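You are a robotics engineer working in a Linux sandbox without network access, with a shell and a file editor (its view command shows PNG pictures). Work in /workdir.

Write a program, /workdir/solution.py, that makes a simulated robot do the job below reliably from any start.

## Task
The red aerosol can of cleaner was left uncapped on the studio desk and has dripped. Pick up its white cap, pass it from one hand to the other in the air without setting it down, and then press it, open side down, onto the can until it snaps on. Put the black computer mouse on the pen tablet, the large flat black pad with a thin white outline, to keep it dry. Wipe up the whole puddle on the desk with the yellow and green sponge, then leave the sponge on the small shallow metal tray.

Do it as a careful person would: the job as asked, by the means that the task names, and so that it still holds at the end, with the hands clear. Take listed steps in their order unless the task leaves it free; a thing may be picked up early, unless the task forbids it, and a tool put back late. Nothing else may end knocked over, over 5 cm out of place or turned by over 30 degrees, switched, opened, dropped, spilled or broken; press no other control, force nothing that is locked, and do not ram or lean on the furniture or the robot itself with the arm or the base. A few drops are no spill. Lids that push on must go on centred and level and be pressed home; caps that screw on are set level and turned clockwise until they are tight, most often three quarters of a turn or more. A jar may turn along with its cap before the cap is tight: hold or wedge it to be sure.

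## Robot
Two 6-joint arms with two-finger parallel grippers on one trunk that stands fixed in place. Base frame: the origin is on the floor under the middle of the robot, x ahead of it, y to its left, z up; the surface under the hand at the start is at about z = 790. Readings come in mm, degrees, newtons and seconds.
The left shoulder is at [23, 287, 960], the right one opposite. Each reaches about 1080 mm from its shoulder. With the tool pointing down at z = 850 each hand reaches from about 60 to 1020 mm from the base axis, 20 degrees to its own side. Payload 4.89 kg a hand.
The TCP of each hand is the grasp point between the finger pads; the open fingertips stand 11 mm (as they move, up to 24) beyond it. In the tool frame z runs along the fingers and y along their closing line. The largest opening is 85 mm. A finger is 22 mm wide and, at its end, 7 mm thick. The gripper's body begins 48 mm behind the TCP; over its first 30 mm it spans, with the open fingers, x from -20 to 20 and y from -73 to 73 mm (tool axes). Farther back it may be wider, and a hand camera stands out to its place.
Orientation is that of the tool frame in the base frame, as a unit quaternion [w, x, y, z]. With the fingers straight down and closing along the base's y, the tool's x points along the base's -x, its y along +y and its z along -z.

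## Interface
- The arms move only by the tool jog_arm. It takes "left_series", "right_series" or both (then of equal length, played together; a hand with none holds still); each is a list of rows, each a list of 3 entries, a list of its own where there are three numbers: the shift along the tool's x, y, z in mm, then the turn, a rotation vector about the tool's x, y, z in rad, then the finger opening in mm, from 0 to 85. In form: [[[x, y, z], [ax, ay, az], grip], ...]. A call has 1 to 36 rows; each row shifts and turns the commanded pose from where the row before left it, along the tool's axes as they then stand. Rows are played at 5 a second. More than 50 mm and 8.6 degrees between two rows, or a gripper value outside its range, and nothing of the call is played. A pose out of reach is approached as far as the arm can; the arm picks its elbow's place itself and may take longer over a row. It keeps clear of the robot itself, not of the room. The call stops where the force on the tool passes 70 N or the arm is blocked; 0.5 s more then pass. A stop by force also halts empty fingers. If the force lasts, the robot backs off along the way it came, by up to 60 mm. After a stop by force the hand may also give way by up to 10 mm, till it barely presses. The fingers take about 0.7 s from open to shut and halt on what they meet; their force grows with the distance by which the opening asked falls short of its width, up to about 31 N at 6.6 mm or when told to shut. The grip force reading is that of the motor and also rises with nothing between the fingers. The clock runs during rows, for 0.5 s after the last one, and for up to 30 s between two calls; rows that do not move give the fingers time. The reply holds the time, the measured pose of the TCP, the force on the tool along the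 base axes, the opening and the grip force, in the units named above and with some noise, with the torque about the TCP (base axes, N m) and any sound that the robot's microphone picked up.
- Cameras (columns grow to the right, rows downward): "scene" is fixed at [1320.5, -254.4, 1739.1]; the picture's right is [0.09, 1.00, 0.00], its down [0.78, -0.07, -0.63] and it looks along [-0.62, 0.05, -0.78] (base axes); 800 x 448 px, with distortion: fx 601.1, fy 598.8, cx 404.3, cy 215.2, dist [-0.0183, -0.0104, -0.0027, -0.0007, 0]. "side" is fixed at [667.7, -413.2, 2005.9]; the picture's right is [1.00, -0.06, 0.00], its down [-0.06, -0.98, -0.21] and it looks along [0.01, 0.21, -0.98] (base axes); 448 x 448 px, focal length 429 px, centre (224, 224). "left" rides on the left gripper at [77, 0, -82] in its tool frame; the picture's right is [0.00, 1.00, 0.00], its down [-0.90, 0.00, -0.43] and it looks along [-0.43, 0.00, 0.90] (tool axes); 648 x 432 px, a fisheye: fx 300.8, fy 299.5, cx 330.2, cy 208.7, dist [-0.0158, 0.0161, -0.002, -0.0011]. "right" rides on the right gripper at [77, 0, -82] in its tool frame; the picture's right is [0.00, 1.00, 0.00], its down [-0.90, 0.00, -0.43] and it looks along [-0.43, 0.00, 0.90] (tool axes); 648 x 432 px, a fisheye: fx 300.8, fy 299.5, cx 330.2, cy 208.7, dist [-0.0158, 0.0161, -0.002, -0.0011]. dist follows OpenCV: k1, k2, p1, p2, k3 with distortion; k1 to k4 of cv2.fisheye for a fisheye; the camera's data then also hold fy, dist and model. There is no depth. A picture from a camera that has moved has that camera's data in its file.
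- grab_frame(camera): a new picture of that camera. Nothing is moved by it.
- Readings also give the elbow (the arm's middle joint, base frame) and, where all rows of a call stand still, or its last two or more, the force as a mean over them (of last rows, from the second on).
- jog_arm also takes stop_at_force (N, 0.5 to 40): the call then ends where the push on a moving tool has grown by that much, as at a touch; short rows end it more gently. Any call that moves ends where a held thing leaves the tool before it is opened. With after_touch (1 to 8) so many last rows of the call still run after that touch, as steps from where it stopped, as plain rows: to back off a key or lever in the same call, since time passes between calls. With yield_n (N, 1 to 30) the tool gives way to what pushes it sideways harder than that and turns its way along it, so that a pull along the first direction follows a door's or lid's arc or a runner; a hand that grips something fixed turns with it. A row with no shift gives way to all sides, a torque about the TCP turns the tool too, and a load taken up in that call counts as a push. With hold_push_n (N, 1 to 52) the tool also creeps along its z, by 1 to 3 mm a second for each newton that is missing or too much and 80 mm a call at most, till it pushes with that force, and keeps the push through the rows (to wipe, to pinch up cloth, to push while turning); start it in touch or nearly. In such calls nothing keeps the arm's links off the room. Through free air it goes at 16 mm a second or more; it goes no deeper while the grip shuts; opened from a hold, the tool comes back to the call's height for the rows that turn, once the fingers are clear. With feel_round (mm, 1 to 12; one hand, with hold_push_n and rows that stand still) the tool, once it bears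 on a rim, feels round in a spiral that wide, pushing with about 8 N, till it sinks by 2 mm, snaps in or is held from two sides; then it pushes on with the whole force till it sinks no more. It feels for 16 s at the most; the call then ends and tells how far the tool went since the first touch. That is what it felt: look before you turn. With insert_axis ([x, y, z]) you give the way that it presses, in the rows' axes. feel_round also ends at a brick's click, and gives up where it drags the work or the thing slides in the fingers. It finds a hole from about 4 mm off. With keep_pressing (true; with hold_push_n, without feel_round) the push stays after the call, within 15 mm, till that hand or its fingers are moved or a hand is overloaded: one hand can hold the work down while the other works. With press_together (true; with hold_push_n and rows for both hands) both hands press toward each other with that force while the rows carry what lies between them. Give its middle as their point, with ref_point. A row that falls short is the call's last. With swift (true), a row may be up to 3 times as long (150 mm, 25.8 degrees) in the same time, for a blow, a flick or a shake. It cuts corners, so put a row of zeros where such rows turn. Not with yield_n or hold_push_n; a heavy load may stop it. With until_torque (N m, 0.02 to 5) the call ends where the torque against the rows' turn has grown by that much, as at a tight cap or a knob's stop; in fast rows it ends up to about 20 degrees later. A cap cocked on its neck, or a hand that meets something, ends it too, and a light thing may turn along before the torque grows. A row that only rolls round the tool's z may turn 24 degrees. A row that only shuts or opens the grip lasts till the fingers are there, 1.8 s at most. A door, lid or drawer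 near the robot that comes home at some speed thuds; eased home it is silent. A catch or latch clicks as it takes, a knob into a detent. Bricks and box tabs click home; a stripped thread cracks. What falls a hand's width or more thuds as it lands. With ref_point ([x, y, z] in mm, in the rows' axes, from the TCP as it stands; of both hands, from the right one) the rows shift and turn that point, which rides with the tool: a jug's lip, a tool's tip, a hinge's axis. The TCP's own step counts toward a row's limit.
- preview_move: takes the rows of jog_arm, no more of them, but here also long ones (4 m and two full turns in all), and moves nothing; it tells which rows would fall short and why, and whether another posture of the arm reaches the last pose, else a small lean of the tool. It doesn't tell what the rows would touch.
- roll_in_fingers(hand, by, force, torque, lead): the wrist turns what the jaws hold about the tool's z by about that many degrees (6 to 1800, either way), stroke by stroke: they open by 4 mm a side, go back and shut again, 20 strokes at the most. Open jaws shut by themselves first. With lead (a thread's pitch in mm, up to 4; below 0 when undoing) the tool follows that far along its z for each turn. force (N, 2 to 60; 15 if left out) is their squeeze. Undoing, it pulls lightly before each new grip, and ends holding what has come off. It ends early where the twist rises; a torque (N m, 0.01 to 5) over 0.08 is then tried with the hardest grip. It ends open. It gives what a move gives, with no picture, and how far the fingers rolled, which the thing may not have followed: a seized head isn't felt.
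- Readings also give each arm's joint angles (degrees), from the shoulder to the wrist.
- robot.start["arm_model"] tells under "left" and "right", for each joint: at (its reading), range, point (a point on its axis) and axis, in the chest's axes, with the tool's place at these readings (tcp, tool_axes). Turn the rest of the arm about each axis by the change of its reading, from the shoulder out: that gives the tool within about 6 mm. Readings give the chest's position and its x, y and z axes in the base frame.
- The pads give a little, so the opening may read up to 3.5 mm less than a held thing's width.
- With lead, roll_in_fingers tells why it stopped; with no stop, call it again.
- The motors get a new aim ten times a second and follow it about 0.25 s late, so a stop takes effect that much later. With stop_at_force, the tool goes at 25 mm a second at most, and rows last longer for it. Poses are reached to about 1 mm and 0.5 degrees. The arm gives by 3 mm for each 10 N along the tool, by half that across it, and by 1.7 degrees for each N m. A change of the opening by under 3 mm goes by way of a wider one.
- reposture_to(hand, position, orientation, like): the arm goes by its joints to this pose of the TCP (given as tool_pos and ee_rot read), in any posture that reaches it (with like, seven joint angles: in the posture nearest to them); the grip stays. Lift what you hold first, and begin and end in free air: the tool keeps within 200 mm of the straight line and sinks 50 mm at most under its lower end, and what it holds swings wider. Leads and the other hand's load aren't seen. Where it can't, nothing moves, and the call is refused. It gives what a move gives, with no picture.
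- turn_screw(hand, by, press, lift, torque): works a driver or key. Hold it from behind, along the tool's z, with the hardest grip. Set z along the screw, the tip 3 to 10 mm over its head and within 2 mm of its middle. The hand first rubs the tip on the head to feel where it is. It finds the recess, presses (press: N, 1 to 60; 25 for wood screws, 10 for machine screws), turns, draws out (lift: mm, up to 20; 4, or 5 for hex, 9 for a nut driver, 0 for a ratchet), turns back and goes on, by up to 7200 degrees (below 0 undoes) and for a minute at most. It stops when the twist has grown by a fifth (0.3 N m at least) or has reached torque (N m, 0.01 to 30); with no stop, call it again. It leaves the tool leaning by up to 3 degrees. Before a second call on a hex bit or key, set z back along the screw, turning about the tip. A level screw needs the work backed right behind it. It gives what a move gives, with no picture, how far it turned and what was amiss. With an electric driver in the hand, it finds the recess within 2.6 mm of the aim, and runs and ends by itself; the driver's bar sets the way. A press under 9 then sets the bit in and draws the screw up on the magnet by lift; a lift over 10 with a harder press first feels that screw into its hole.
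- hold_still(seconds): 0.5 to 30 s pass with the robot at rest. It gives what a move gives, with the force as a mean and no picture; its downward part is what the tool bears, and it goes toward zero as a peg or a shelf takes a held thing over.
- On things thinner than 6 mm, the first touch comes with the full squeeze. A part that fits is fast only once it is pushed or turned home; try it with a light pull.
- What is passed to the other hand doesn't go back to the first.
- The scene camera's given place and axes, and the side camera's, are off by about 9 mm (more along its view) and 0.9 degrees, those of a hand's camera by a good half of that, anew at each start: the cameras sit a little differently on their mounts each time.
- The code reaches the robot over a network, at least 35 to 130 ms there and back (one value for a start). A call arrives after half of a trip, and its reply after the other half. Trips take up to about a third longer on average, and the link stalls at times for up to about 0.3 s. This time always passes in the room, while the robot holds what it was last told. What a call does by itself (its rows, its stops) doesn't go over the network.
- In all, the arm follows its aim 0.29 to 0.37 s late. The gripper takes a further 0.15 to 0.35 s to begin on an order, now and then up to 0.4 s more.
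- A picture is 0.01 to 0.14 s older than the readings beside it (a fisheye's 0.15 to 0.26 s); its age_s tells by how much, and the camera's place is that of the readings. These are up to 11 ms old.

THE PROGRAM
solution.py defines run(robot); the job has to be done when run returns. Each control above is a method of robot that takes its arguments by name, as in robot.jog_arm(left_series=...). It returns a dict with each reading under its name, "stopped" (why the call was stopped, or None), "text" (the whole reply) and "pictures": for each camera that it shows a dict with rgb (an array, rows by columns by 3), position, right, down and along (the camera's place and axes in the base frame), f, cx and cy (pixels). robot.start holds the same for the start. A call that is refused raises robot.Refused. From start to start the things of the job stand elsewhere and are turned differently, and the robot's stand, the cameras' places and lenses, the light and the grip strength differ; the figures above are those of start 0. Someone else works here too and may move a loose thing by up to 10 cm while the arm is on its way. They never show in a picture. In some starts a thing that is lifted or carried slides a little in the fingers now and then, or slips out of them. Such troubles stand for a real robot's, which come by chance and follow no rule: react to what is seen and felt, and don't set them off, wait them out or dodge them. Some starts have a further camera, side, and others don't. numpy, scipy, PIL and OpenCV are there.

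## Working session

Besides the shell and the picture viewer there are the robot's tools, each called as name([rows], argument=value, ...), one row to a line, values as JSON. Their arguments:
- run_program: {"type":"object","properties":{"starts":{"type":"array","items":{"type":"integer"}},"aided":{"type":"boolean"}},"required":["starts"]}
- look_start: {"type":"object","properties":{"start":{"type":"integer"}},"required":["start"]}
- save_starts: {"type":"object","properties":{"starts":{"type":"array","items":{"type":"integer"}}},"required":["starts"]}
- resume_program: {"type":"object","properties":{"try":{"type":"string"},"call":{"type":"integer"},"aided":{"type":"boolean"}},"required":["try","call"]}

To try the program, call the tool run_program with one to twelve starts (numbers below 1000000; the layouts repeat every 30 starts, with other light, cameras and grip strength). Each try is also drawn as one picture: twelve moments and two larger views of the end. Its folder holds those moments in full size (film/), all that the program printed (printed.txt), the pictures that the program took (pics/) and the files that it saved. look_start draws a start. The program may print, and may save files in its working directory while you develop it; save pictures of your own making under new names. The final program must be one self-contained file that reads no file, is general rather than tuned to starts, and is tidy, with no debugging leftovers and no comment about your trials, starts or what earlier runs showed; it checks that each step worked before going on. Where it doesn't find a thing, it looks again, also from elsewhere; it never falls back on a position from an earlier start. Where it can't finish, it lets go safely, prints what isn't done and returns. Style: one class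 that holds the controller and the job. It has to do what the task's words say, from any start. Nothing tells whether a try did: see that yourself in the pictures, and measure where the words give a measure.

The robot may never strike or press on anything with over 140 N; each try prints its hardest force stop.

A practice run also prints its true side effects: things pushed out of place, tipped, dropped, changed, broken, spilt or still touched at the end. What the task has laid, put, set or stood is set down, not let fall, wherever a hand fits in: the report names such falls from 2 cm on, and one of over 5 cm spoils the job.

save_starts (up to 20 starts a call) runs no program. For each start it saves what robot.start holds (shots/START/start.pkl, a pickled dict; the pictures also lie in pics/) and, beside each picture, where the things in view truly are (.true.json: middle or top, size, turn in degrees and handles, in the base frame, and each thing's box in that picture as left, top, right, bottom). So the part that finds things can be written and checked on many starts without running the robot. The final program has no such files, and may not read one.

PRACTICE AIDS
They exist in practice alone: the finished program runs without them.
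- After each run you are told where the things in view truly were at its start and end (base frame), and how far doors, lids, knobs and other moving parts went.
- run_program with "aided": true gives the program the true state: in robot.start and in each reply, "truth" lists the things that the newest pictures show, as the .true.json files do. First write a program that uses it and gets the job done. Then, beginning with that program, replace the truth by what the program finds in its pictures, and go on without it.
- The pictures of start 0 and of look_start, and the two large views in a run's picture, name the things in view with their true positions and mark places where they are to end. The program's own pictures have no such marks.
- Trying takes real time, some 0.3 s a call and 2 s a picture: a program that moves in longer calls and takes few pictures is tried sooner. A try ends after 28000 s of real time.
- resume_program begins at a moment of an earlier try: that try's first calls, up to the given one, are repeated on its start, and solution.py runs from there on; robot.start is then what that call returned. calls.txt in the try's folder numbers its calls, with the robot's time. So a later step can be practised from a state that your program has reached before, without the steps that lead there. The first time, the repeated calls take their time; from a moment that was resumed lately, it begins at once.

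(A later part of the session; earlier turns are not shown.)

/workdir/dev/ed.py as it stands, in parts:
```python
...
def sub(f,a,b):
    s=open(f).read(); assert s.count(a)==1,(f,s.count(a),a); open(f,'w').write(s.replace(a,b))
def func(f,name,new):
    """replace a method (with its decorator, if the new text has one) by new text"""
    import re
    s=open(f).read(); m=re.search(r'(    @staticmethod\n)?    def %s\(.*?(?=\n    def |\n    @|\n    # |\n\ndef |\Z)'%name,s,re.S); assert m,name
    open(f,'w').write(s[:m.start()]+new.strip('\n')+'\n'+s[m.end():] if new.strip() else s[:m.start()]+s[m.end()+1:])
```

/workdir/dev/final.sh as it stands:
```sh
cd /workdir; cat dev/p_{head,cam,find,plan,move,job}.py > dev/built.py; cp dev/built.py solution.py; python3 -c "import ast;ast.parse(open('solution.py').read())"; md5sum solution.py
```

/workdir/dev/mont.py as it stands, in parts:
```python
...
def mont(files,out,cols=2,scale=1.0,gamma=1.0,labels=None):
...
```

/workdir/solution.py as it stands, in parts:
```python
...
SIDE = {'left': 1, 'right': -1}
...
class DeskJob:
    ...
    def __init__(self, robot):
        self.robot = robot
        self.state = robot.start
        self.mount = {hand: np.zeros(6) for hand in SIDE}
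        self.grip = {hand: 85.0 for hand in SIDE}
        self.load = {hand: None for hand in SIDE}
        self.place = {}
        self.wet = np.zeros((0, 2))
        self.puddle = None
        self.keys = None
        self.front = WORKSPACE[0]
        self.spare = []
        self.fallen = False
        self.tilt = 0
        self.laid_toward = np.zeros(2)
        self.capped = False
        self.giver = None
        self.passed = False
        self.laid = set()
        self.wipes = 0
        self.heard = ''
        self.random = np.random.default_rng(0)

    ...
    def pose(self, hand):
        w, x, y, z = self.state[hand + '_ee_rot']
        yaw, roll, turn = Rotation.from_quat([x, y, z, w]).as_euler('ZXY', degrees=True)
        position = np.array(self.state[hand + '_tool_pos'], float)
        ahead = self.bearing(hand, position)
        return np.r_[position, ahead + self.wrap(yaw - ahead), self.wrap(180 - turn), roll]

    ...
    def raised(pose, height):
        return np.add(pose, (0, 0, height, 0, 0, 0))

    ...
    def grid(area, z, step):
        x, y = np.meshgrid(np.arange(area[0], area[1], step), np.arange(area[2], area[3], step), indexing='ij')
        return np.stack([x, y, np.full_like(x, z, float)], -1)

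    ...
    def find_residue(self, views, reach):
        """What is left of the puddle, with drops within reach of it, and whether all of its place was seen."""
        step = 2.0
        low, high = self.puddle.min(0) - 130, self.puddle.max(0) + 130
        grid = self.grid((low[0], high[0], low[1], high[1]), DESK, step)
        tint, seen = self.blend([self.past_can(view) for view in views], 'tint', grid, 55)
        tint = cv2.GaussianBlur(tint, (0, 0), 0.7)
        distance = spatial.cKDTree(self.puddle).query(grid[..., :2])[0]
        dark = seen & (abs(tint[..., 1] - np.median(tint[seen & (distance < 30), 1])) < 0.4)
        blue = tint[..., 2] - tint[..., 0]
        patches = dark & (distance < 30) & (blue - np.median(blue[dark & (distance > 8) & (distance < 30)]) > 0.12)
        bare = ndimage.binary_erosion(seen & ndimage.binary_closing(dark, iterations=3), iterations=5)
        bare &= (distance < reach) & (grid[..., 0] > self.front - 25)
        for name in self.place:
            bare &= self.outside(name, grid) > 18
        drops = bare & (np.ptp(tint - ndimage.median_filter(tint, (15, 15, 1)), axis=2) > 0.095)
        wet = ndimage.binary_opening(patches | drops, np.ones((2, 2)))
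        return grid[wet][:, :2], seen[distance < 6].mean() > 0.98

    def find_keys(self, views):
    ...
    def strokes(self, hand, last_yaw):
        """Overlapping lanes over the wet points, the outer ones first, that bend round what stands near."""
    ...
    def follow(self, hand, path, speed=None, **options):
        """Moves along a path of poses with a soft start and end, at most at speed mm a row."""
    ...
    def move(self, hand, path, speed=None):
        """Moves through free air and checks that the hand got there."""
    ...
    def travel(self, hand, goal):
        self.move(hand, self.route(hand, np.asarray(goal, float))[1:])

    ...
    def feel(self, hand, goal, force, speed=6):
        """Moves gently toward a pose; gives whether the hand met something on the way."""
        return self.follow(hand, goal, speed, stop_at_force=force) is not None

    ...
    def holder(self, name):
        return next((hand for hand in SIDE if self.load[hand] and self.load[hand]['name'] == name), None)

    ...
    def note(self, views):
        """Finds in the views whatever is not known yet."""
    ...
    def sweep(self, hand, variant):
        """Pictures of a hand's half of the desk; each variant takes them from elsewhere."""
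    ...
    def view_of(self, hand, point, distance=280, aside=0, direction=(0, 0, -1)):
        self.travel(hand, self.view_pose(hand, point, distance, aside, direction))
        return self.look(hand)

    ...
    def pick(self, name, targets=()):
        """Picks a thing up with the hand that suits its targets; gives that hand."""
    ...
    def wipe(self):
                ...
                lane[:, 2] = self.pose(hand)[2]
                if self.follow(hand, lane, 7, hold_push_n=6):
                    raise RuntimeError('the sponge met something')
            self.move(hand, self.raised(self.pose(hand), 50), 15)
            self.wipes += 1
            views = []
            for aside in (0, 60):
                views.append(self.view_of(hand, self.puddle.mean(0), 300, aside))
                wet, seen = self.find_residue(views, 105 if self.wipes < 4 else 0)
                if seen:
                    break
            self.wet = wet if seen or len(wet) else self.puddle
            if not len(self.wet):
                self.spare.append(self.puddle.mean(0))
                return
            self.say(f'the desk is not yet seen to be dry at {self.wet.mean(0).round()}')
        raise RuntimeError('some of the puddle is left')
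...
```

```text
truly, at the end (base frame, mm): lid middle [624.0, -84.0, 980.0], turned -99.0 degrees; oven cleaner can middle [624.0, -84.0, 887.0], turned 117.0 degrees; computer mouse middle [700.0, -389.0, 819.0], turned -120.0 degrees; pen tablet middle [690.0, -390.0, 794.0], turned -87.0 degrees; bench sponge middle [495.0, -182.0, 820.0]; parts tray middle [493.0, -184.0, 797.0], turned -103.0 degrees; wrist rest middle [565.0, 580.0, 798.0], turned -89.0 degrees; stage piano f sharp three key middle [427.0, 434.0, 736.0], turned to -0.0 degrees (shut 0.0, open 3.0); stage piano g sharp three key middle [427.0, 408.0, 736.0], turned to -0.0 degrees (shut 0.0, open 3.0); stage piano d sharp three key middle [427.0, 476.0, 736.0], turned to -0.0 degrees (shut 0.0, open 3.0); stage piano a sharp three key middle [427.0, 381.0, 736.0], turned to -0.0 degrees (shut 0.0, open 3.0); stage piano c sharp three key middle [427.0, 504.0, 736.0], turned to -0.0 degrees (shut 0.0, open 3.0); stage piano c sharp four key middle [427.0, 339.0, 736.0], turned to -0.0 degrees (shut 0.0, open 3.0); stage piano g three key middle [390.0, 420.0, 728.0], turned to -0.0 degrees (shut 0.0, open 3.0); stage piano f three key middle [390.0, 446.0, 728.0], turned to -0.0 degrees (shut 0.0, open 3.0); stage piano e three key middle [391.0, 465.0, 728.0], turned to -0.0 degrees (shut 0.0, open 3.0)
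truly, parts that move: workstation f five key turns from 0 (shut) to 3 (open) degrees: -0 at the start, -0 to -0 on the way, -0 at the end; workstation g five key turns from 0 (shut) to 3 (open) degrees: -0 at the start, -0 to -0 on the way, -0 at the end; workstation e five key turns from 0 (shut) to 3 (open) degrees: -0 at the start, -0 to -0 on the way, -0 at the end; workstation a five key turns from 0 (shut) to 3 (open) degrees: -0 at the start, -0 to -0 on the way, -0 at the end; workstation d five key turns from 0 (shut) to 3 (open) degrees: -0 at the start, -0 to -0 on the way, -0 at the end; workstation c five key turns from 0 (shut) to 3 (open) degrees: -0 at the start, -0 to -0 on the way, -0 at the end; workstation b five key turns from 0 (shut) to 3 (open) degrees: -0 at the start, -0 to -0 on the way, -0 at the end; workstation b four key turns from 0 (shut) to 3 (open) degrees: -0 at the start, -0 to -0 on the way, -0 at the end
  20.5 s: the can is at [624. -83.]
  20.5 s: the tablet is at [ 701. -390.]
  20.5 s: the tray is at [ 494. -184.]
  20.5 s: the cap is at [531. -80.]
  20.5 s: the mouse is at [566. 223.]
  20.5 s: the sponge is at [690.  86.]
  98.6 s: the cap is passed from the left hand to the right
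 120.4 s: the cap has snapped on
 124.5 s: done: press the cap onto the can
 212.6 s: the mouse is set down at [ 702. -390.]
 222.4 s: done: put the mouse on the tablet
 268.9 s: the sponge is drawn into the open
 360.1 s: done: wipe up the puddle
 388.2 s: the sponge is set down at [ 495. -183.]
 406.0 s: done: put the sponge on the tray
The job is done.

start 116: the program ran to its end; ended at 4693 s after 1005 calls; force stops 0; side effects: none; picture: runs/029_start116/film.png
truly, at the start (base frame, mm): lid middle [580.0, -80.0, 816.0], turned -90.0 degrees; oven cleaner can middle [682.0, 114.0, 887.0], turned -86.0 degrees; computer mouse middle [710.0, 274.0, 811.0], turned -71.0 degrees; pen tablet middle [740.0, -390.0, 794.0], turned -87.0 degrees; bench sponge middle [755.0, 16.0, 806.0]; parts tray middle [557.0, -320.0, 797.0], turned 16.0 degrees
truly, at the end (base frame, mm): lid middle [682.0, 113.0, 980.0], turned -69.0 degrees; oven cleaner can middle [682.0, 113.0, 887.0], turned -86.0 degrees; computer mouse middle [751.0, -389.0, 819.0], turned -60.0 degrees; pen tablet middle [740.0, -390.0, 794.0], turned -87.0 degrees; bench sponge middle [562.0, -317.0, 820.0]; parts tray middle [557.0, -320.0, 797.0], turned 16.0 degrees; stage piano f sharp three key middle [477.0, 434.0, 736.0], turned to -0.0 degrees (shut 0.0, open 3.0); stage piano g sharp three key middle [477.0, 408.0, 736.0], turned to -0.0 degrees (shut 0.0, open 3.0); wrist rest middle [615.0, 580.0, 798.0], turned -89.0 degrees; stage piano d sharp three key middle [477.0, 477.0, 736.0], turned to -0.0 degrees (shut 0.0, open 3.0); stage piano a sharp three key middle [477.0, 381.0, 736.0], turned to -0.0 degrees (shut 0.0, open 3.0); stage piano g three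 key middle [439.0, 420.0, 728.0], turned to -0.0 degrees (shut 0.0, open 3.0); stage piano c sharp three key middle [477.0, 504.0, 736.0], turned to -0.0 degrees (shut 0.0, open 3.0); stage piano f three key middle [440.0, 446.0, 728.0], turned to -0.0 degrees (shut 0.0, open 3.0); stage piano a three key middle [439.0, 395.0, 728.0], turned to -0.0 degrees (shut 0.0, open 3.0); stage piano e three key middle [441.0, 465.0, 728.0], turned to -0.0 degrees (shut 0.0, open 3.0)
truly, parts that move: clip launcher track one pan knob turns from 0 (shut) to 270 (open) degrees: 135 at the start, 135 to 135 on the way, 135 at the end; clip launcher track two pan knob turns from 0 (shut) to 270 (open) degrees: 135 at the start, 135 to 135 on the way, 135 at the end; clip launcher track three pan knob turns from 0 (shut) to 270 (open) degrees: 135 at the start, 135 to 135 on the way, 135 at the end; clip launcher track four pan knob turns from 0 (shut) to 270 (open) degrees: 135 at the start, 135 to 135 on the way, 135 at the end; workstation c seven key turns from 0 (shut) to 3 (open) degrees: -0 at the start, -0 to -0 on the way, -0 at the end; workstation b six key turns from 0 (shut) to 3 (open) degrees: -0 at the start, -0 to -0 on the way, -0 at the end; clip launcher track five pan knob turns from 0 (shut) to 270 (open) degrees: 135 at the start, 135 to 135 on the way, 135 at the end; workstation a six key turns from 0 (shut) to 3 (open) degrees: -0 at the start, -0 to -0 on the way, -0 at the end
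the puddle is left
2243.3 s: the desk is not yet seen to be dry at [590.  79.]
2315.9 s: the desk is not yet seen to be dry at [590.  79.]
2384.2 s: the desk is not yet seen to be dry at [590.  79.]
2459.6 s: the desk is not yet seen to be dry at [590.  79.]
2530.2 s: the desk is not yet seen to be dry at [590.  79.]
2530.2 s: some of the puddle is left
2600.0 s: the desk is not yet seen to be dry at [590.  79.]
2676.2 s: the desk is not yet seen to be dry at [590.  79.]
2746.0 s: the desk is not yet seen to be dry at [590.  79.]
2824.0 s: the desk is not yet seen to be dry at [590.  79.]
2894.9 s: the desk is not yet seen to be dry at [590.  79.]
2894.9 s: some of the puddle is left
2958.5 s: the desk is not yet seen to be dry at [590.  79.]
3034.8 s: the desk is not yet seen to be dry at [590.  79.]
3105.4 s: the desk is not yet seen to be dry at [590.  79.]
3179.8 s: the desk is not yet seen to be dry at [590.  79.]
3249.4 s: the desk is not yet seen to be dry at [590.  79.]
3249.4 s: some of the puddle is left
3315.1 s: the desk is not yet seen to be dry at [590.  79.]
3389.5 s: the desk is not yet seen to be dry at [590.  79.]
3456.1 s: the desk is not yet seen to be dry at [590.  79.]
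3532.1 s: the desk is not yet seen to be dry at [590.  79.]
3600.2 s: the desk is not yet seen to be dry at [590.  79.]
3600.2 s: some of the puddle is left
3666.8 s: the desk is not yet seen to be dry at [590.  79.]
3737.9 s: the desk is not yet seen to be dry at [590.  79.]
3806.9 s: the desk is not yet seen to be dry at [590.  79.]
3878.2 s: the desk is not yet seen to be dry at [590.  79.]
3945.3 s: the desk is not yet seen to be dry at [590.  79.]
3945.3 s: some of the puddle is left
4011.0 s: the desk is not yet seen to be dry at [590.  79.]
4085.9 s: the desk is not yet seen to be dry at [590.  79.]
4155.9 s: the desk is not yet seen to be dry at [590.  79.]
4231.4 s: the desk is not yet seen to be dry at [590.  79.]
4299.8 s: the desk is not yet seen to be dry at [590.  79.]
4299.8 s: some of the puddle is left
4368.2 s: the desk is not yet seen to be dry at [590.  79.]
4441.6 s: the desk is not yet seen to be dry at [590.  79.]
4510.6 s: the desk is not yet seen to be dry at [590.  79.]
4585.6 s: the desk is not yet seen to be dry at [590.  79.]
4653.7 s: the desk is not yet seen to be dry at [590.  79.]
4653.7 s: some of the puddle is left
4677.1 s: the sponge is set down at [ 558. -318.]
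4687.1 s: done: put the sponge on the tray
Not done: wipe up the puddle

start 117: the program ran to its end; ended at 394 s after 112 calls; force stops 0; side effects: none; picture: runs/029_start117/film.png
truly, at the start (base frame, mm): lid middle [580.0, -80.0, 816.0], turned -90.0 degrees; oven cleaner can middle [681.0, -105.0, 887.0], turned -73.0 degrees; computer mouse middle [722.0, 227.0, 811.0], turned -92.0 degrees; pen tablet middle [644.0, -605.0, 794.0], turned -85.0 degrees; bench sponge middle [567.0, 213.0, 806.0]; parts tray middle [695.0, -309.0, 797.0], turned 7.0 degrees; stage piano f sharp five key middle [477.0, 104.0, 736.0], turned to -0.0 degrees (shut 0.0, open 3.0); stage piano d sharp five key middle [477.0, 146.0, 736.0], turned to -0.0 degrees (shut 0.0, open 3.0); stage piano g sharp five key middle [477.0, 77.0, 736.0], turned to -0.0 degrees (shut 0.0, open 3.0); stage piano c sharp five key middle [477.0, 174.0, 736.0], turned to -0.0 degrees (shut 0.0, open 3.0); stage piano a sharp five key middle [477.0, 51.0, 736.0], turned to -0.0 degrees (shut 0.0, open 3.0); stage piano a sharp four key middle [477.0, 216.0, 736.0], turned to -0.0 degrees (shut 0.0, open 3.0); stage piano e five key middle [441.0, 134.0, 728.0], turned to -0.0 degrees (shut 0.0, open 3.0); stage piano f five key middle [440.0, 115.0, 728.0], turned to -0.0 degrees (shut 0.0, open 3.0); stage piano c sharp six key middle [477.0, 9.0, 736.0], turned to -0.0 degrees (shut 0.0, open 3.0); stage piano d five key middle [442.0, 160.0, 728.0], turned to -0.0 degrees (shut 0.0, open 3.0)
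truly, at the end (base frame, mm): lid middle [679.0, -105.0, 980.0], turned -102.0 degrees; oven cleaner can middle [679.0, -105.0, 887.0], turned -73.0 degrees; computer mouse middle [655.0, -603.0, 819.0], turned -89.0 degrees; pen tablet middle [644.0, -605.0, 794.0], turned -85.0 degrees; bench sponge middle [696.0, -309.0, 820.0]; parts tray middle [695.0, -309.0, 797.0], turned 7.0 degrees; stage piano f sharp three key middle [477.0, 434.0, 736.0], turned to -0.0 degrees (shut 0.0, open 3.0); stage piano g sharp three key middle [477.0, 408.0, 736.0], turned to -0.0 degrees (shut 0.0, open 3.0); wrist rest middle [615.0, 580.0, 798.0], turned -89.0 degrees; stage piano d sharp three key middle [477.0, 476.0, 736.0], turned to -0.0 degrees (shut 0.0, open 3.0); stage piano a sharp three key middle [477.0, 381.0, 736.0], turned to -0.0 degrees (shut 0.0, open 3.0); stage piano c sharp three key middle [477.0, 504.0, 736.0], turned to -0.0 degrees (shut 0.0, open 3.0); stage piano g three key middle [440.0, 420.0, 728.0], turned to -0.0 degrees (shut 0.0, open 3.0); stage piano f three key middle [440.0, 446.0, 728.0], turned to -0.0 degrees (shut 0.0, open 3.0); stage piano e three key middle [441.0, 465.0, 728.0], turned to -0.0 degrees (shut 0.0, open 3.0); stage piano a three key middle [440.0, 395.0, 728.0], turned to -0.0 degrees (shut 0.0, open 3.0)
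truly, parts that move: stage piano f sharp five key turns from 0 (shut) to 3 (open) degrees: -0 at the start, -0 to -0 on the way, -0 at the end; stage piano d sharp five key turns from 0 (shut) to 3 (open) degrees: -0 at the start, -0 to -0 on the way, -0 at the end; stage piano g sharp five key turns from 0 (shut) to 3 (open) degrees: -0 at the start, -0 to -0 on the way, -0 at the end; stage piano c sharp five key turns from 0 (shut) to 3 (open) degrees: -0 at the start, -0 to -0 on the way, -0 at the end; stage piano a sharp five key turns from 0 (shut) to 3 (open) degrees: -0 at the start, -0 to -0 on the way, -0 at the end; stage piano a sharp four key turns from 0 (shut) to 3 (open) degrees: -0 at the start, -0 to -0 on the way, -0 at the end; stage piano e five key turns from 0 (shut) to 3 (open) degrees: -0 at the start, -0 to -0 on the way, -0 at the end; stage piano f five key turns from 0 (shut) to 3 (open) degrees: -0 at the start, -0 to -0 on the way, -0 at the end
  21.6 s: the can is at [ 681. -104.]
  21.6 s: the tablet is at [ 654. -604.]
  21.6 s: the tray is at [ 695. -308.]
  21.6 s: the cap is at [580. -80.]
  21.6 s: the mouse is at [721. 228.]
  21.6 s: the sponge is at [567. 214.]
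  95.9 s: the cap is passed from the left hand to the right
 123.0 s: the cap has snapped on
 127.3 s: done: press the cap onto the can
 221.6 s: the mouse is set down at [ 655. -603.]
 232.7 s: done: put the mouse on the tablet
 348.6 s: done: wipe up the puddle
 377.7 s: the sponge is set down at [ 696. -309.]
 387.9 s: done: put the sponge on the tray
The job is done.

start 118: the program ran to its end; ended at 406 s after 123 calls; force stops 0; side effects: none; picture: runs/029_start118/film.png
truly, at the start (base frame, mm): lid middle [630.0, -80.0, 816.0], turned -90.0 degrees; oven cleaner can middle [719.0, -126.0, 887.0], turned 22.0 degrees; computer mouse middle [586.0, 258.0, 811.0], turned 67.0 degrees; pen tablet middle [676.0, -546.0, 794.0], turned -92.0 degrees; bench sponge middle [745.0, 28.0, 806.0]; parts tray middle [556.0, -250.0, 797.0], turned -76.0 degrees; stage piano d sharp five key middle [527.0, 146.0, 736.0], turned to -0.0 degrees (shut 0.0, open 3.0); stage piano c sharp five key middle [527.0, 174.0, 736.0], turned to -0.0 degrees (shut 0.0, open 3.0); stage piano f sharp five key middle [527.0, 104.0, 736.0], turned to -0.0 degrees (shut 0.0, open 3.0); stage piano a sharp four key middle [527.0, 216.0, 736.0], turned to -0.0 degrees (shut 0.0, open 3.0); stage piano g sharp five key middle [527.0, 78.0, 736.0], turned to -0.0 degrees (shut 0.0, open 3.0); stage piano g sharp four key middle [527.0, 243.0, 736.0], turned to -0.0 degrees (shut 0.0, open 3.0); stage piano d five key middle [492.0, 160.0, 728.0], turned to -0.0 degrees (shut 0.0, open 3.0); stage piano e five key middle [491.0, 134.0, 728.0], turned to -0.0 degrees (shut 0.0, open 3.0); stage piano c five key middle [491.0, 186.0, 728.0], turned to -0.0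 degrees (shut 0.0, open 3.0); stage piano f five key middle [490.0, 115.0, 728.0], turned to -0.0 degrees (shut 0.0, open 3.0)
truly, at the end (base frame, mm): lid middle [716.0, -123.0, 980.0], turned -86.0 degrees; oven cleaner can middle [716.0, -123.0, 887.0], turned 22.0 degrees; computer mouse middle [687.0, -546.0, 819.0], turned 61.0 degrees; pen tablet middle [676.0, -546.0, 794.0], turned -92.0 degrees; bench sponge middle [555.0, -251.0, 820.0]; parts tray middle [556.0, -250.0, 797.0], turned -76.0 degrees; stage piano f sharp three key middle [527.0, 434.0, 736.0], turned to -0.0 degrees (shut 0.0, open 3.0); stage piano g sharp three key middle [527.0, 408.0, 736.0], turned to -0.0 degrees (shut 0.0, open 3.0); stage piano g three key middle [489.0, 420.0, 728.0], turned to -0.0 degrees (shut 0.0, open 3.0); stage piano f three key middle [490.0, 446.0, 728.0], turned to -0.0 degrees (shut 0.0, open 3.0); stage piano d sharp three key middle [527.0, 477.0, 736.0], turned to -0.0 degrees (shut 0.0, open 3.0); stage piano a sharp three key middle [527.0, 381.0, 736.0], turned to -0.0 degrees (shut 0.0, open 3.0); stage piano a three key middle [489.0, 395.0, 728.0], turned to -0.0 degrees (shut 0.0, open 3.0); stage piano e three key middle [491.0, 465.0, 728.0], turned to -0.0 degrees (shut 0.0, open 3.0); stage piano b three key middle [490.0, 370.0, 728.0], turned to -0.0 degrees (shut 0.0, open 3.0); stage piano d three key middle [492.0, 491.0, 728.0], turned to -0.0 degrees (shut 0.0, open 3.0)
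truly, parts that move: stage piano d sharp five key turns from 0 (shut) to 3 (open) degrees: -0 at the start, -0 to -0 on the way, -0 at the end; stage piano c sharp five key turns from 0 (shut) to 3 (open) degrees: -0 at the start, -0 to -0 on the way, -0 at the end; stage piano f sharp five key turns from 0 (shut) to 3 (open) degrees: -0 at the start, -0 to -0 on the way, -0 at the end; stage piano a sharp four key turns from 0 (shut) to 3 (open) degrees: -0 at the start, -0 to -0 on the way, -0 at the end; stage piano g sharp five key turns from 0 (shut) to 3 (open) degrees: -0 at the start, -0 to -0 on the way, -0 at the end; stage piano g sharp four key turns from 0 (shut) to 3 (open) degrees: -0 at the start, -0 to -0 on the way, -0 at the end; stage piano d five key turns from 0 (shut) to 3 (open) degrees: -0 at the start, -0 to -0 on the way, -0 at the end; stage piano e five key turns from 0 (shut) to 3 (open) degrees: -0 at the start, -0 to -0 on the way, -0 at the end
  21.5 s: the can is at [ 719. -124.]
  21.5 s: the tablet is at [ 687. -545.]
  21.5 s: the tray is at [ 557. -249.]
  21.5 s: the cap is at [630. -79.]
  21.5 s: the mouse is at [585. 259.]
  21.5 s: the sponge is at [745.  30.]
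  96.6 s: the cap is passed from the left hand to the right
 119.6 s: the cap has snapped on
 123.9 s: done: press the cap onto the can
 163.6 s: the mouse is now at [617. 150.]
 175.9 s: the mouse is now at [600. 166.]
 240.6 s: the mouse is set down at [ 687. -546.]
 251.2 s: done: put the mouse on the tablet
 351.1 s: done: wipe up the puddle
 381.6 s: the sponge is set down at [ 555. -250.]
 399.7 s: done: put the sponge on the tray
The job is done.

start 119: the program ran to its end; ended at 449 s after 134 calls; force stops 0; side effects: none; picture: runs/029_start119/film.png
truly, at the start (base frame, mm): lid middle [580.0, -80.0, 816.0], turned -90.0 degrees; oven cleaner can middle [688.0, -83.0, 887.0], turned 132.0 degrees; computer mouse middle [729.0, 207.0, 811.0], turned 93.0 degrees; pen tablet middle [664.0, -596.0, 794.0], turned 78.0 degrees; bench sponge middle [737.0, 29.0, 806.0]; parts tray middle [769.0, -239.0, 797.0], turned -41.0 degrees; stage piano a sharp seven key middle [477.0, -279.0, 736.0], turned to -0.0 degrees (shut 0.0, open 3.0); stage piano g sharp seven key middle [477.0, -253.0, 736.0], turned to -0.0 degrees (shut 0.0, open 3.0); stage piano f sharp seven key middle [477.0, -226.0, 736.0], turned to -0.0 degrees (shut 0.0, open 3.0); stage piano c eight key middle [450.0, -312.0, 728.0], turned to -0.0 degrees (shut 0.0, open 3.0); stage piano b seven key middle [440.0, -291.0, 728.0], turned to -0.0 degrees (shut 0.0, open 3.0); stage piano a seven key middle [439.0, -265.0, 728.0], turned to -0.0 degrees (shut 0.0, open 3.0); stage piano g seven key middle [439.0, -240.0, 728.0], turned to -0.0 degrees (shut 0.0, open 3.0); stage piano d sharp seven key middle [477.0, -184.0, 736.0], turned to -0.0 degrees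 (shut 0.0, open 3.0); stage piano f seven key middle [440.0, -215.0, 728.0], turned to -0.0 degrees (shut 0.0, open 3.0); stage piano e seven key middle [441.0, -196.0, 728.0], turned to -0.0 degrees (shut 0.0, open 3.0)
truly, at the end (base frame, mm): lid middle [689.0, -84.0, 980.0], turned -112.0 degrees; oven cleaner can middle [689.0, -84.0, 887.0], turned 131.0 degrees; computer mouse middle [654.0, -594.0, 819.0], turned 91.0 degrees; pen tablet middle [664.0, -596.0, 794.0], turned 78.0 degrees; bench sponge middle [770.0, -240.0, 820.0]; parts tray middle [769.0, -239.0, 797.0], turned -41.0 degrees; stage piano f sharp three key middle [477.0, 434.0, 736.0], turned to -0.0 degrees (shut 0.0, open 3.0); stage piano g sharp three key middle [477.0, 408.0, 736.0], turned to -0.0 degrees (shut 0.0, open 3.0); wrist rest middle [615.0, 580.0, 798.0], turned -89.0 degrees; stage piano d sharp three key middle [477.0, 477.0, 736.0], turned to -0.0 degrees (shut 0.0, open 3.0); stage piano a sharp three key middle [477.0, 381.0, 736.0], turned to -0.0 degrees (shut 0.0, open 3.0); stage piano g three key middle [439.0, 420.0, 728.0], turned to -0.0 degrees (shut 0.0, open 3.0); stage piano c sharp three key middle [477.0, 504.0, 736.0], turned to -0.0 degrees (shut 0.0, open 3.0); stage piano f three key middle [440.0, 446.0, 728.0], turned to -0.0 degrees (shut 0.0, open 3.0); stage piano e three key middle [441.0, 465.0, 728.0], turned to -0.0 degrees (shut 0.0, open 3.0); stage piano a three key middle [439.0, 395.0, 728.0], turned to -0.0 degrees (shut 0.0, open 3.0)
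truly, parts that move: stage piano a sharp seven key turns from 0 (shut) to 3 (open) degrees: -0 at the start, -0 to -0 on the way, -0 at the end; stage piano g sharp seven key turns from 0 (shut) to 3 (open) degrees: -0 at the start, -0 to -0 on the way, -0 at the end; stage piano f sharp seven key turns from 0 (shut) to 3 (open) degrees: -0 at the start, -0 to -0 on the way, -0 at the end; stage piano c eight key turns from 0 (shut) to 3 (open) degrees: -0 at the start, -0 to -0 on the way, -0 at the end; stage piano b seven key turns from 0 (shut) to 3 (open) degrees: -0 at the start, -0 to -0 on the way, -0 at the end; stage piano a seven key turns from 0 (shut) to 3 (open) degrees: -0 at the start, -0 to -0 on the way, -0 at the end; stage piano g seven key turns from 0 (shut) to 3 (open) degrees: -0 at the start, -0 to -0 on the way, -0 at the end; stage piano d sharp seven key turns from 0 (shut) to 3 (open) degrees: -0 at the start, -0 to -0 on the way, -0 at the end
  26.0 s: the can is at [689. -83.]
  26.0 s: the tablet is at [ 654. -594.]
  26.0 s: the tray is at [ 770. -239.]
  26.0 s: the cap is at [581. -80.]
  26.0 s: the mouse is at [730. 207.]
  26.0 s: the sponge is at [738.  29.]
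 106.2 s: the cap is passed from the left hand to the right
 136.8 s: the cap has snapped on
 141.1 s: done: press the cap onto the can
 234.8 s: the mouse is set down at [ 655. -594.]
 245.4 s: done: put the mouse on the tablet
 291.7 s: the sponge is drawn into the open
 299.0 s: the sponge is now at [719.  39.]
 390.6 s: done: wipe up the puddle
 426.7 s: the sponge is set down at [ 770. -239.]
 442.9 s: done: put the sponge on the tray
The job is done.
```

```bash
cd /workdir; head -40 runs/029_start116/printed.txt; ls runs/029_start116/pics | wc -l; ls runs/029_start116/pics | head -80 | tr '\n' ' '; grep -n grab runs/029_start116/calls.txt | head -45 | tr '\n' ';'; cat dev/mont.py
```

```text
  20.8 s: the can is at [682. 114.]
  20.8 s: the tablet is at [ 750. -388.]
  20.8 s: the tray is at [ 557. -319.]
  20.8 s: the cap is at [580. -79.]
  20.8 s: the mouse is at [710. 274.]
  20.8 s: the sponge is at [755.  17.]
  94.0 s: the cap is passed from the left hand to the right
 118.4 s: the cap has snapped on
 122.6 s: done: press the cap onto the can
 190.4 s: the mouse is set down at [ 561. -110.]
 252.1 s: the mouse is set down at [ 751. -389.]
 261.5 s: done: put the mouse on the tablet
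 314.1 s: the sponge is drawn into the open
 407.7 s: the desk is not yet seen to be dry at [590.  79.]
 488.8 s: the desk is not yet seen to be dry at [590.  79.]
 560.2 s: the desk is not yet seen to be dry at [590.  79.]
 638.8 s: the desk is not yet seen to be dry at [590.  79.]
 710.6 s: the desk is not yet seen to be dry at [590.  79.]
 710.6 s: some of the puddle is left
 781.0 s: the desk is not yet seen to be dry at [590.  79.]
 859.2 s: the desk is not yet seen to be dry at [590.  79.]
 930.8 s: the desk is not yet seen to be dry at [590.  79.]
1008.8 s: the desk is not yet seen to be dry at [590.  79.]
1080.8 s: the desk is not yet seen to be dry at [590.  79.]
1080.8 s: some of the puddle is left
1148.7 s: the desk is not yet seen to be dry at [590.  79.]
1225.2 s: the desk is not yet seen to be dry at [590.  79.]
1295.5 s: the desk is not yet seen to be dry at [590.  79.]
1374.0 s: the desk is not yet seen to be dry at [590.  79.]
1444.9 s: the desk is not yet seen to be dry at [590.  79.]
1444.9 s: some of the puddle is left
1513.4 s: the desk is not yet seen to be dry at [590.  79.]
1588.3 s: the desk is not yet seen to be dry at [590.  79.]
1659.2 s: the desk is not yet seen to be dry at [590.  79.]
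1737.4 s: the desk is not yet seen to be dry at [590.  79.]
1809.2 s: the desk is not yet seen to be dry at [590.  79.]
1809.2 s: some of the puddle is left
1875.3 s: the desk is not yet seen to be dry at [590.  79.]
1954.4 s: the desk is not yet seen to be dry at [590.  79.]
2025.1 s: the desk is not yet seen to be dry at [590.  79.]
318
000_left.json 000_left.png 000_right.json 000_right.png 000_scene.json 000_scene.png 000_side.json 000_side.png 002_right.json 002_right.png 005_right.json 005_right.png 007_right.json 007_right.png 010_left.json 010_left.png 012_left.json 012_left.png 015_left.json 015_left.png 019_left.json 019_left.png 022_left.json 022_left.png 031_left.json 031_left.png 032_right.json 032_right.png 043_left.json 043_left.png 046_left.json 046_left.png 048_right.json 048_right.png 057_left.json 057_left.png 062_left.json 062_left.png 066_right.json 066_right.png 070_left.json 070_left.png 072_left.json 072_left.png 079_left.json 079_left.png 083_left.json 083_left.png 087_right.json 087_right.png 089_right.json 089_right.png 099_right.json 099_right.png 1003_right.json 1003_right.png 1005_right.json 1005_right.png 1019_right.json 1019_right.png 1021_right.json 1021_right.png 1033_right.json 1033_right.png 1035_right.json 1035_right.png 103_right.json 103_right.png 1049_right.json 1049_right.png 1051_right.json 1051_right.png 105_right.json 105_right.png 1063_right.json 1063_right.png 1065_right.json 1065_right.png 1067_right.json 1067_right.png 2:2 4.0 s grab_frame;4:4 7.2 s grab_frame;6:6 10.5 s grab_frame;8:8 14.4 s grab_frame;10:10 17.6 s grab_frame;12:12 20.9 s grab_frame;15:15 57.2 s grab_frame;17:17 60.0 s grab_frame;23:23 80.3 s grab_frame;24:24 80.5 s grab_frame;32:32 100.5 s grab_frame;35:35 105.8 s grab_frame;36:36 105.9 s grab_frame;43:43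 122.6 s grab_frame;47:47 134.6 s grab_frame;50:50 140.9 s grab_frame;53:53 156.3 s grab_frame;55:55 159.4 s grab_frame;60:60 185.9 s grab_frame;64:64 193.6 s grab_frame;67:67 208.8 s grab_frame;69:69 212.0 s grab_frame;76:76 247.3 s grab_frame;80:80 255.2 s grab_frame;82:82 258.1 s grab_frame;84:84 261.6 s grab_frame;87:87 272.8 s grab_frame;90:90 279.2 s grab_frame;95:95 297.4 s grab_frame;102:102 328.9 s grab_frame;104:104 331.5 s grab_frame;120:120 406.1 s grab_frame;122:122 407.7 s grab_frame;137:137 487.3 s grab_frame;139:139 488.9 s grab_frame;151:151 558.7 s grab_frame;153:153 560.3 s grab_frame;167:167 637.3 s grab_frame;169:169 638.9 s grab_frame;181:181 709.1 s grab_frame;183:183 710.7 s grab_frame;195:195 779.5 s grab_frame;197:197 781.1 s grab_frame;212:212 857.6 s grab_frame;214:214 859.2 s grab_frame;import cv2,sys,numpy as np
def mont(files,out,cols=2,scale=1.0,gamma=1.0,labels=None):
    ims=[]
    for i,f in enumerate(files):
        im=cv2.imread(f) if isinstance(f,str) else f
        if gamma!=1: im=(255*(im/255.)**gamma).astype(np.uint8)
        im=cv2.resize(im,None,fx=scale,fy=scale,interpolation=cv2.INTER_AREA if scale<1 else cv2.INTER_CUBIC)
        lab=labels[i] if labels else (f[-28:] if isinstance(f,str) else str(i))
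        cv2.putText(im,lab,(4,14),0,0.45,(0,255,255),1)
        ims.append(im)
    h=max(i.shape[0] for i in ims); w=max(i.shape[1] for i in ims)
    rows=(len(ims)+cols-1)//cols
    M=np.zeros((rows*h,cols*w,3),np.uint8)
    for k,im in enumerate(ims):
        M[k//cols*h:k//cols*h+im.shape[0],k%cols*w:k%cols*w+im.shape[1]]=im
    cv2.imwrite(out,M)
if __name__=='__main__':
    mont(sys.argv[5:],sys.argv[1],int(sys.argv[2]),float(sys.argv[3]),float(sys.argv[4]))
```

View /workdir/runs/029_start116/film.png

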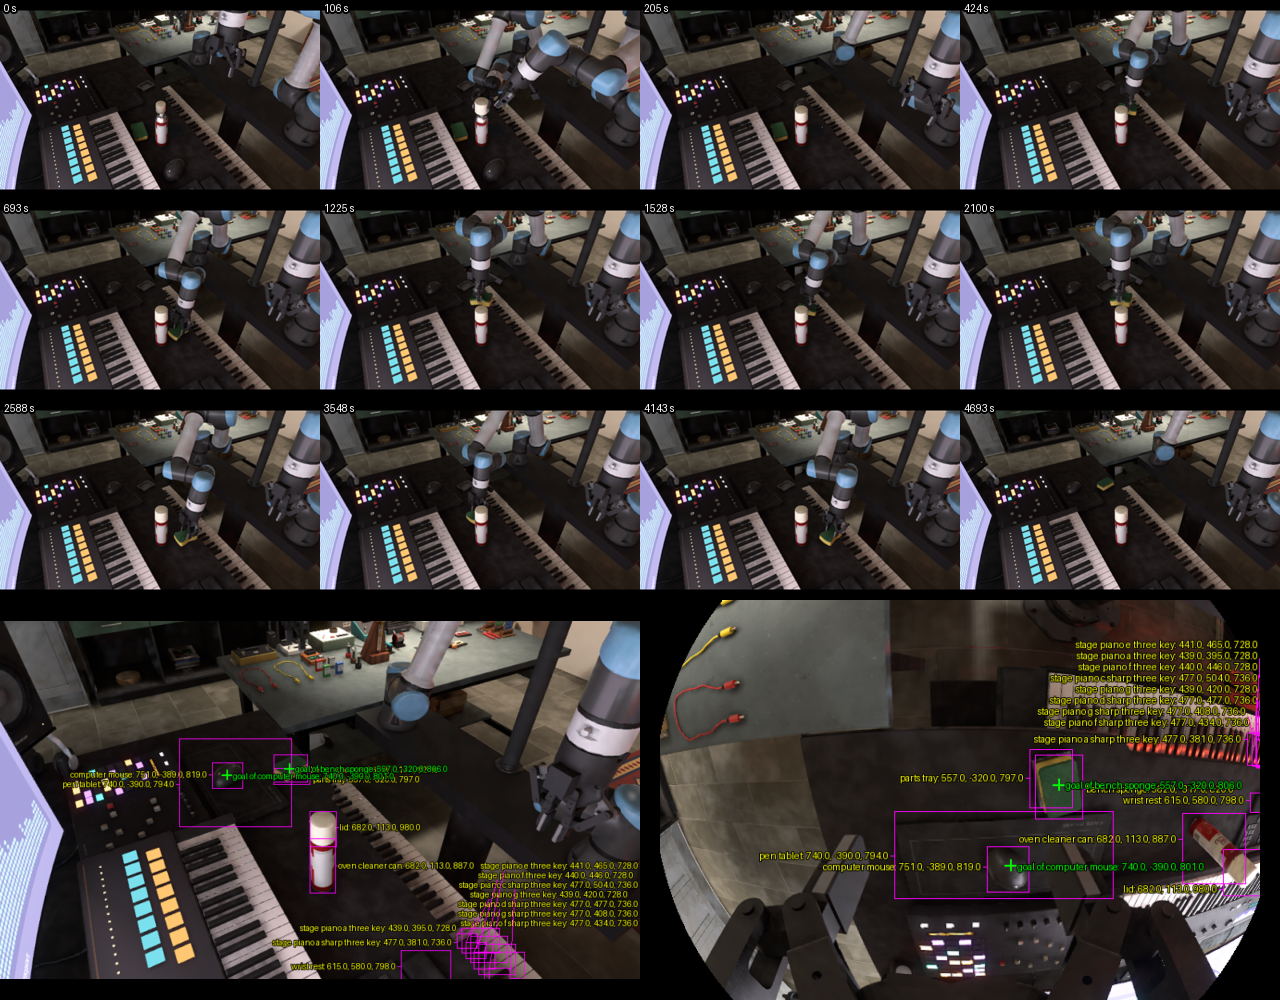

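```bash
cd /workdir; ls runs/029_start116/pics/*.png | sed 's/.*\///' | sort -n | head -46 | tr '\n' ' '; cat dev/off2.py; cat runs/029_start116/pics/005_right.json
```

```text
000_left.png 000_right.png 000_scene.png 000_side.png 002_right.png 005_right.png 007_right.png 010_left.png 012_left.png 015_left.png 019_left.png 022_left.png 031_left.png 032_right.png 043_left.png 046_left.png 048_right.png 057_left.png 062_left.png 066_right.png 070_left.png 072_left.png 079_left.png 083_left.png 087_right.png 089_right.png 099_right.png 103_right.png 105_right.png 108_right.png 111_left.png 115_right.png 121_left.png 130_right.png 132_right.png 151_right.png 153_right.png 171_right.png 173_right.png 187_right.png 189_right.png 205_right.png 207_right.png 221_right.png 223_right.png 237_right.png import sys,pickle,time,glob; sys.path.insert(0,'/workdir/dev')
import numpy as np, cv2, built
np.set_printoptions(suppress=True,precision=1,linewidth=200)
class R: start=None
def load(run):
    return pickle.load(open(f'/workdir/runs/{run}/log.pkl','rb'))
def views(L,idx,ref=None):
    j=built.DeskJob(R); j.mount=L[ref if ref is not None else max(max(idx),8)]['mount']; V=[]
    for i in idx:
        e=L[i]; j.state=e['r']; j.load=e['load']; V.append(j.make_view(e['cam'],e['pic']))
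    return j,V
{"position": [645.6, -400.5, 1184.9], "right": [-0.0028, 1.0, 0.0007], "down": [0.9999, 0.0028, 0.0165], "along": [0.0165, 0.0008, -0.9999], "f": 300.8, "cx": 330.2, "cy": 208.7, "fy": 299.5, "dist": [-0.0158, 0.0161, -0.002, -0.0011], "model": "fisheye", "age_s": 0.243}
```

```bash
cd /workdir; python3 - <<'EOF'
import sys; sys.path.insert(0,'dev')
from mont import mont
d='runs/029_start116/pics/'
mont([d+f for f in ('012_left.png','121_left.png','151_right.png','153_right.png','171_right.png','173_right.png')],'dev/m1.png',2,1.0,0.55)
EOF
```

```text
(no output)
```

View /workdir/dev/m1.png

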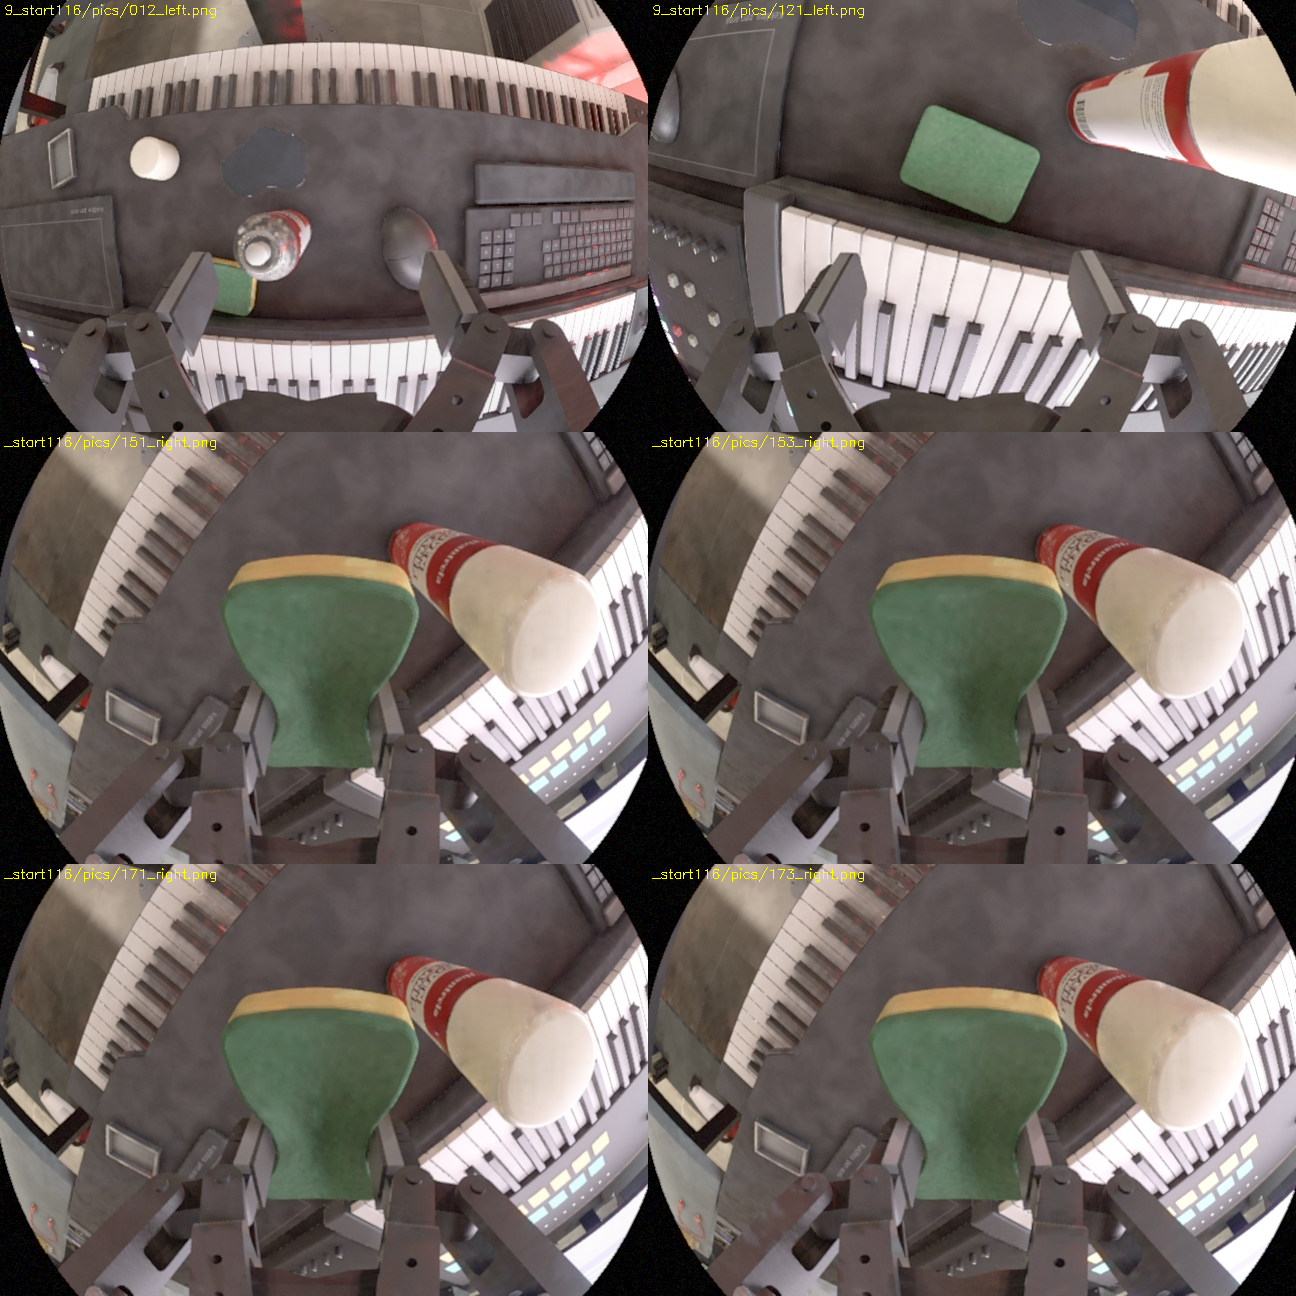

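```bash
cd /workdir; cp solution.py dev/solution_v2.py; cat dev/ed.py; cat > dev/e1.py <<'EOF'
from ed import *
sub(F,'''"""What is left of the puddle, with drops within reach of it, and whether all of its place was seen."""''',
      '''"""What is left of the puddle, with drops within reach of it, and the points of its place that are hidden."""''')
sub(F,"""        return grid[wet][:, :2], seen[distance < 6].mean() > 0.98
""","""        return grid[wet][:, :2], grid[~seen & (distance < 4)][:, :2]
""")
func(J,'wipe','''    def inspect(self, hand):
        """The points that may still be wet; each further look is aimed at what was hidden so far."""
        views, aim = [], self.puddle.mean(0)
        for _ in range(4):
            views.append(self.view_of(hand, aim, 300))
            wet, hidden = self.find_residue(views, 105 if self.wipes < 4 else 0)
            if len(hidden) < 10:
                return wet
            aim = hidden[np.linalg.norm(hidden - self.puddle.mean(0), axis=1).argmax()]
        return np.r_[wet, hidden]

    def wipe(self):
        """Wipes with the sponge over what is wet, and checks that the camera shows no wet spot any more."""
        if self.puddle is None:
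            self.note([view for hand in SIDE for variant in (0, 1) for view in self.sweep(hand, variant)])
        if self.puddle is None:
            raise RuntimeError('the puddle is nowhere to be seen')
        targets = ['puddle'] + ['tray'] * ('tray' in self.place)
        hand = self.holder('sponge') or self.pick('sponge', targets)
        lanes = self.strokes(hand, self.wipes[-1] if self.wipes else None)
        start = lanes[0][0]
        self.travel(hand, self.raised(start, 50))
        if not self.feel(hand, self.raised(start, -15), 2.5, 4):
            raise RuntimeError('the sponge did not touch the desk')
        for lane in lanes:
            lane[:, 2] = self.pose(hand)[2]
            if self.follow(hand, lane, 7, hold_push_n=6):
                raise RuntimeError('the sponge met something')
        self.move(hand, self.raised(self.pose(hand), 50), 15)
        self.wipes.append(start[3])
        self.wet = self.inspect(hand)
        if len(self.wet):
            raise RuntimeError(f'the desk is not yet seen to be dry at {self.wet.mean(0).round()}')
        self.spare.append(self.puddle.mean(0))
''')
sub(J,"105 if self.wipes < 4 else 0","105 if len(self.wipe_yaws) < 4 else 0")
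sub(J,"self.wipes[-1] if self.wipes else None","self.wipe_yaws[-1] if self.wipe_yaws else None")
sub(J,"self.wipes.append(","self.wipe_yaws.append(")
sub(H,"self.wipes = 0","self.wipe_yaws = []")
EOF
python3 dev/e1.py; bash dev/final.sh; awk 'length>120{print FILENAME": "FNR}' solution.py; grep -n "wipes" solution.py; sed -n '/# The puddle/,/# The job/p' solution.py
```

```text
H,C,M,J,P,F=['/workdir/dev/p_%s.py'%n for n in('head','cam','move','job','plan','find')]
def sub(f,a,b):
    s=open(f).read(); assert s.count(a)==1,(f,s.count(a),a); open(f,'w').write(s.replace(a,b))
def func(f,name,new):
    """replace a method (with its decorator, if the new text has one) by new text"""
    import re
    s=open(f).read(); m=re.search(r'(    @staticmethod\n)?    def %s\(.*?(?=\n    def |\n    @|\n    # |\n\ndef |\Z)'%name,s,re.S); assert m,name
    open(f,'w').write(s[:m.start()]+new.strip('\n')+'\n'+s[m.end():] if new.strip() else s[:m.start()]+s[m.end()+1:])
f7b79c257ae36c03f016e5e0ba2df8a2  solution.py
1:"""Caps the spray can, moves the mouse onto the pen tablet, wipes up the puddle and puts the sponge on its tray.
    # The puddle

    def inspect(self, hand):
        """The points that may still be wet; each further look is aimed at what was hidden so far."""
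        views, aim = [], self.puddle.mean(0)
        for _ in range(4):
            views.append(self.view_of(hand, aim, 300))
            wet, hidden = self.find_residue(views, 105 if len(self.wipe_yaws) < 4 else 0)
            if len(hidden) < 10:
                return wet
            aim = hidden[np.linalg.norm(hidden - self.puddle.mean(0), axis=1).argmax()]
        return np.r_[wet, hidden]

    def wipe(self):
        """Wipes with the sponge over what is wet, and checks that the camera shows no wet spot any more."""
        if self.puddle is None:
            self.note([view for hand in SIDE for variant in (0, 1) for view in self.sweep(hand, variant)])
        if self.puddle is None:
            raise RuntimeError('the puddle is nowhere to be seen')
        targets = ['puddle'] + ['tray'] * ('tray' in self.place)
        hand = self.holder('sponge') or self.pick('sponge', targets)
        lanes = self.strokes(hand, self.wipe_yaws[-1] if self.wipe_yaws else None)
        start = lanes[0][0]
        self.travel(hand, self.raised(start, 50))
        if not self.feel(hand, self.raised(start, -15), 2.5, 4):
            raise RuntimeError('the sponge did not touch the desk')
        for lane in lanes:
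            lane[:, 2] = self.pose(hand)[2]
            if self.follow(hand, lane, 7, hold_push_n=6):
                raise RuntimeError('the sponge met something')
        self.move(hand, self.raised(self.pose(hand), 50), 15)
        self.wipe_yaws.append(start[3])
        self.wet = self.inspect(hand)
        if len(self.wet):
            raise RuntimeError(f'the desk is not yet seen to be dry at {self.wet.mean(0).round()}')
        self.spare.append(self.puddle.mean(0))

    # The job
```

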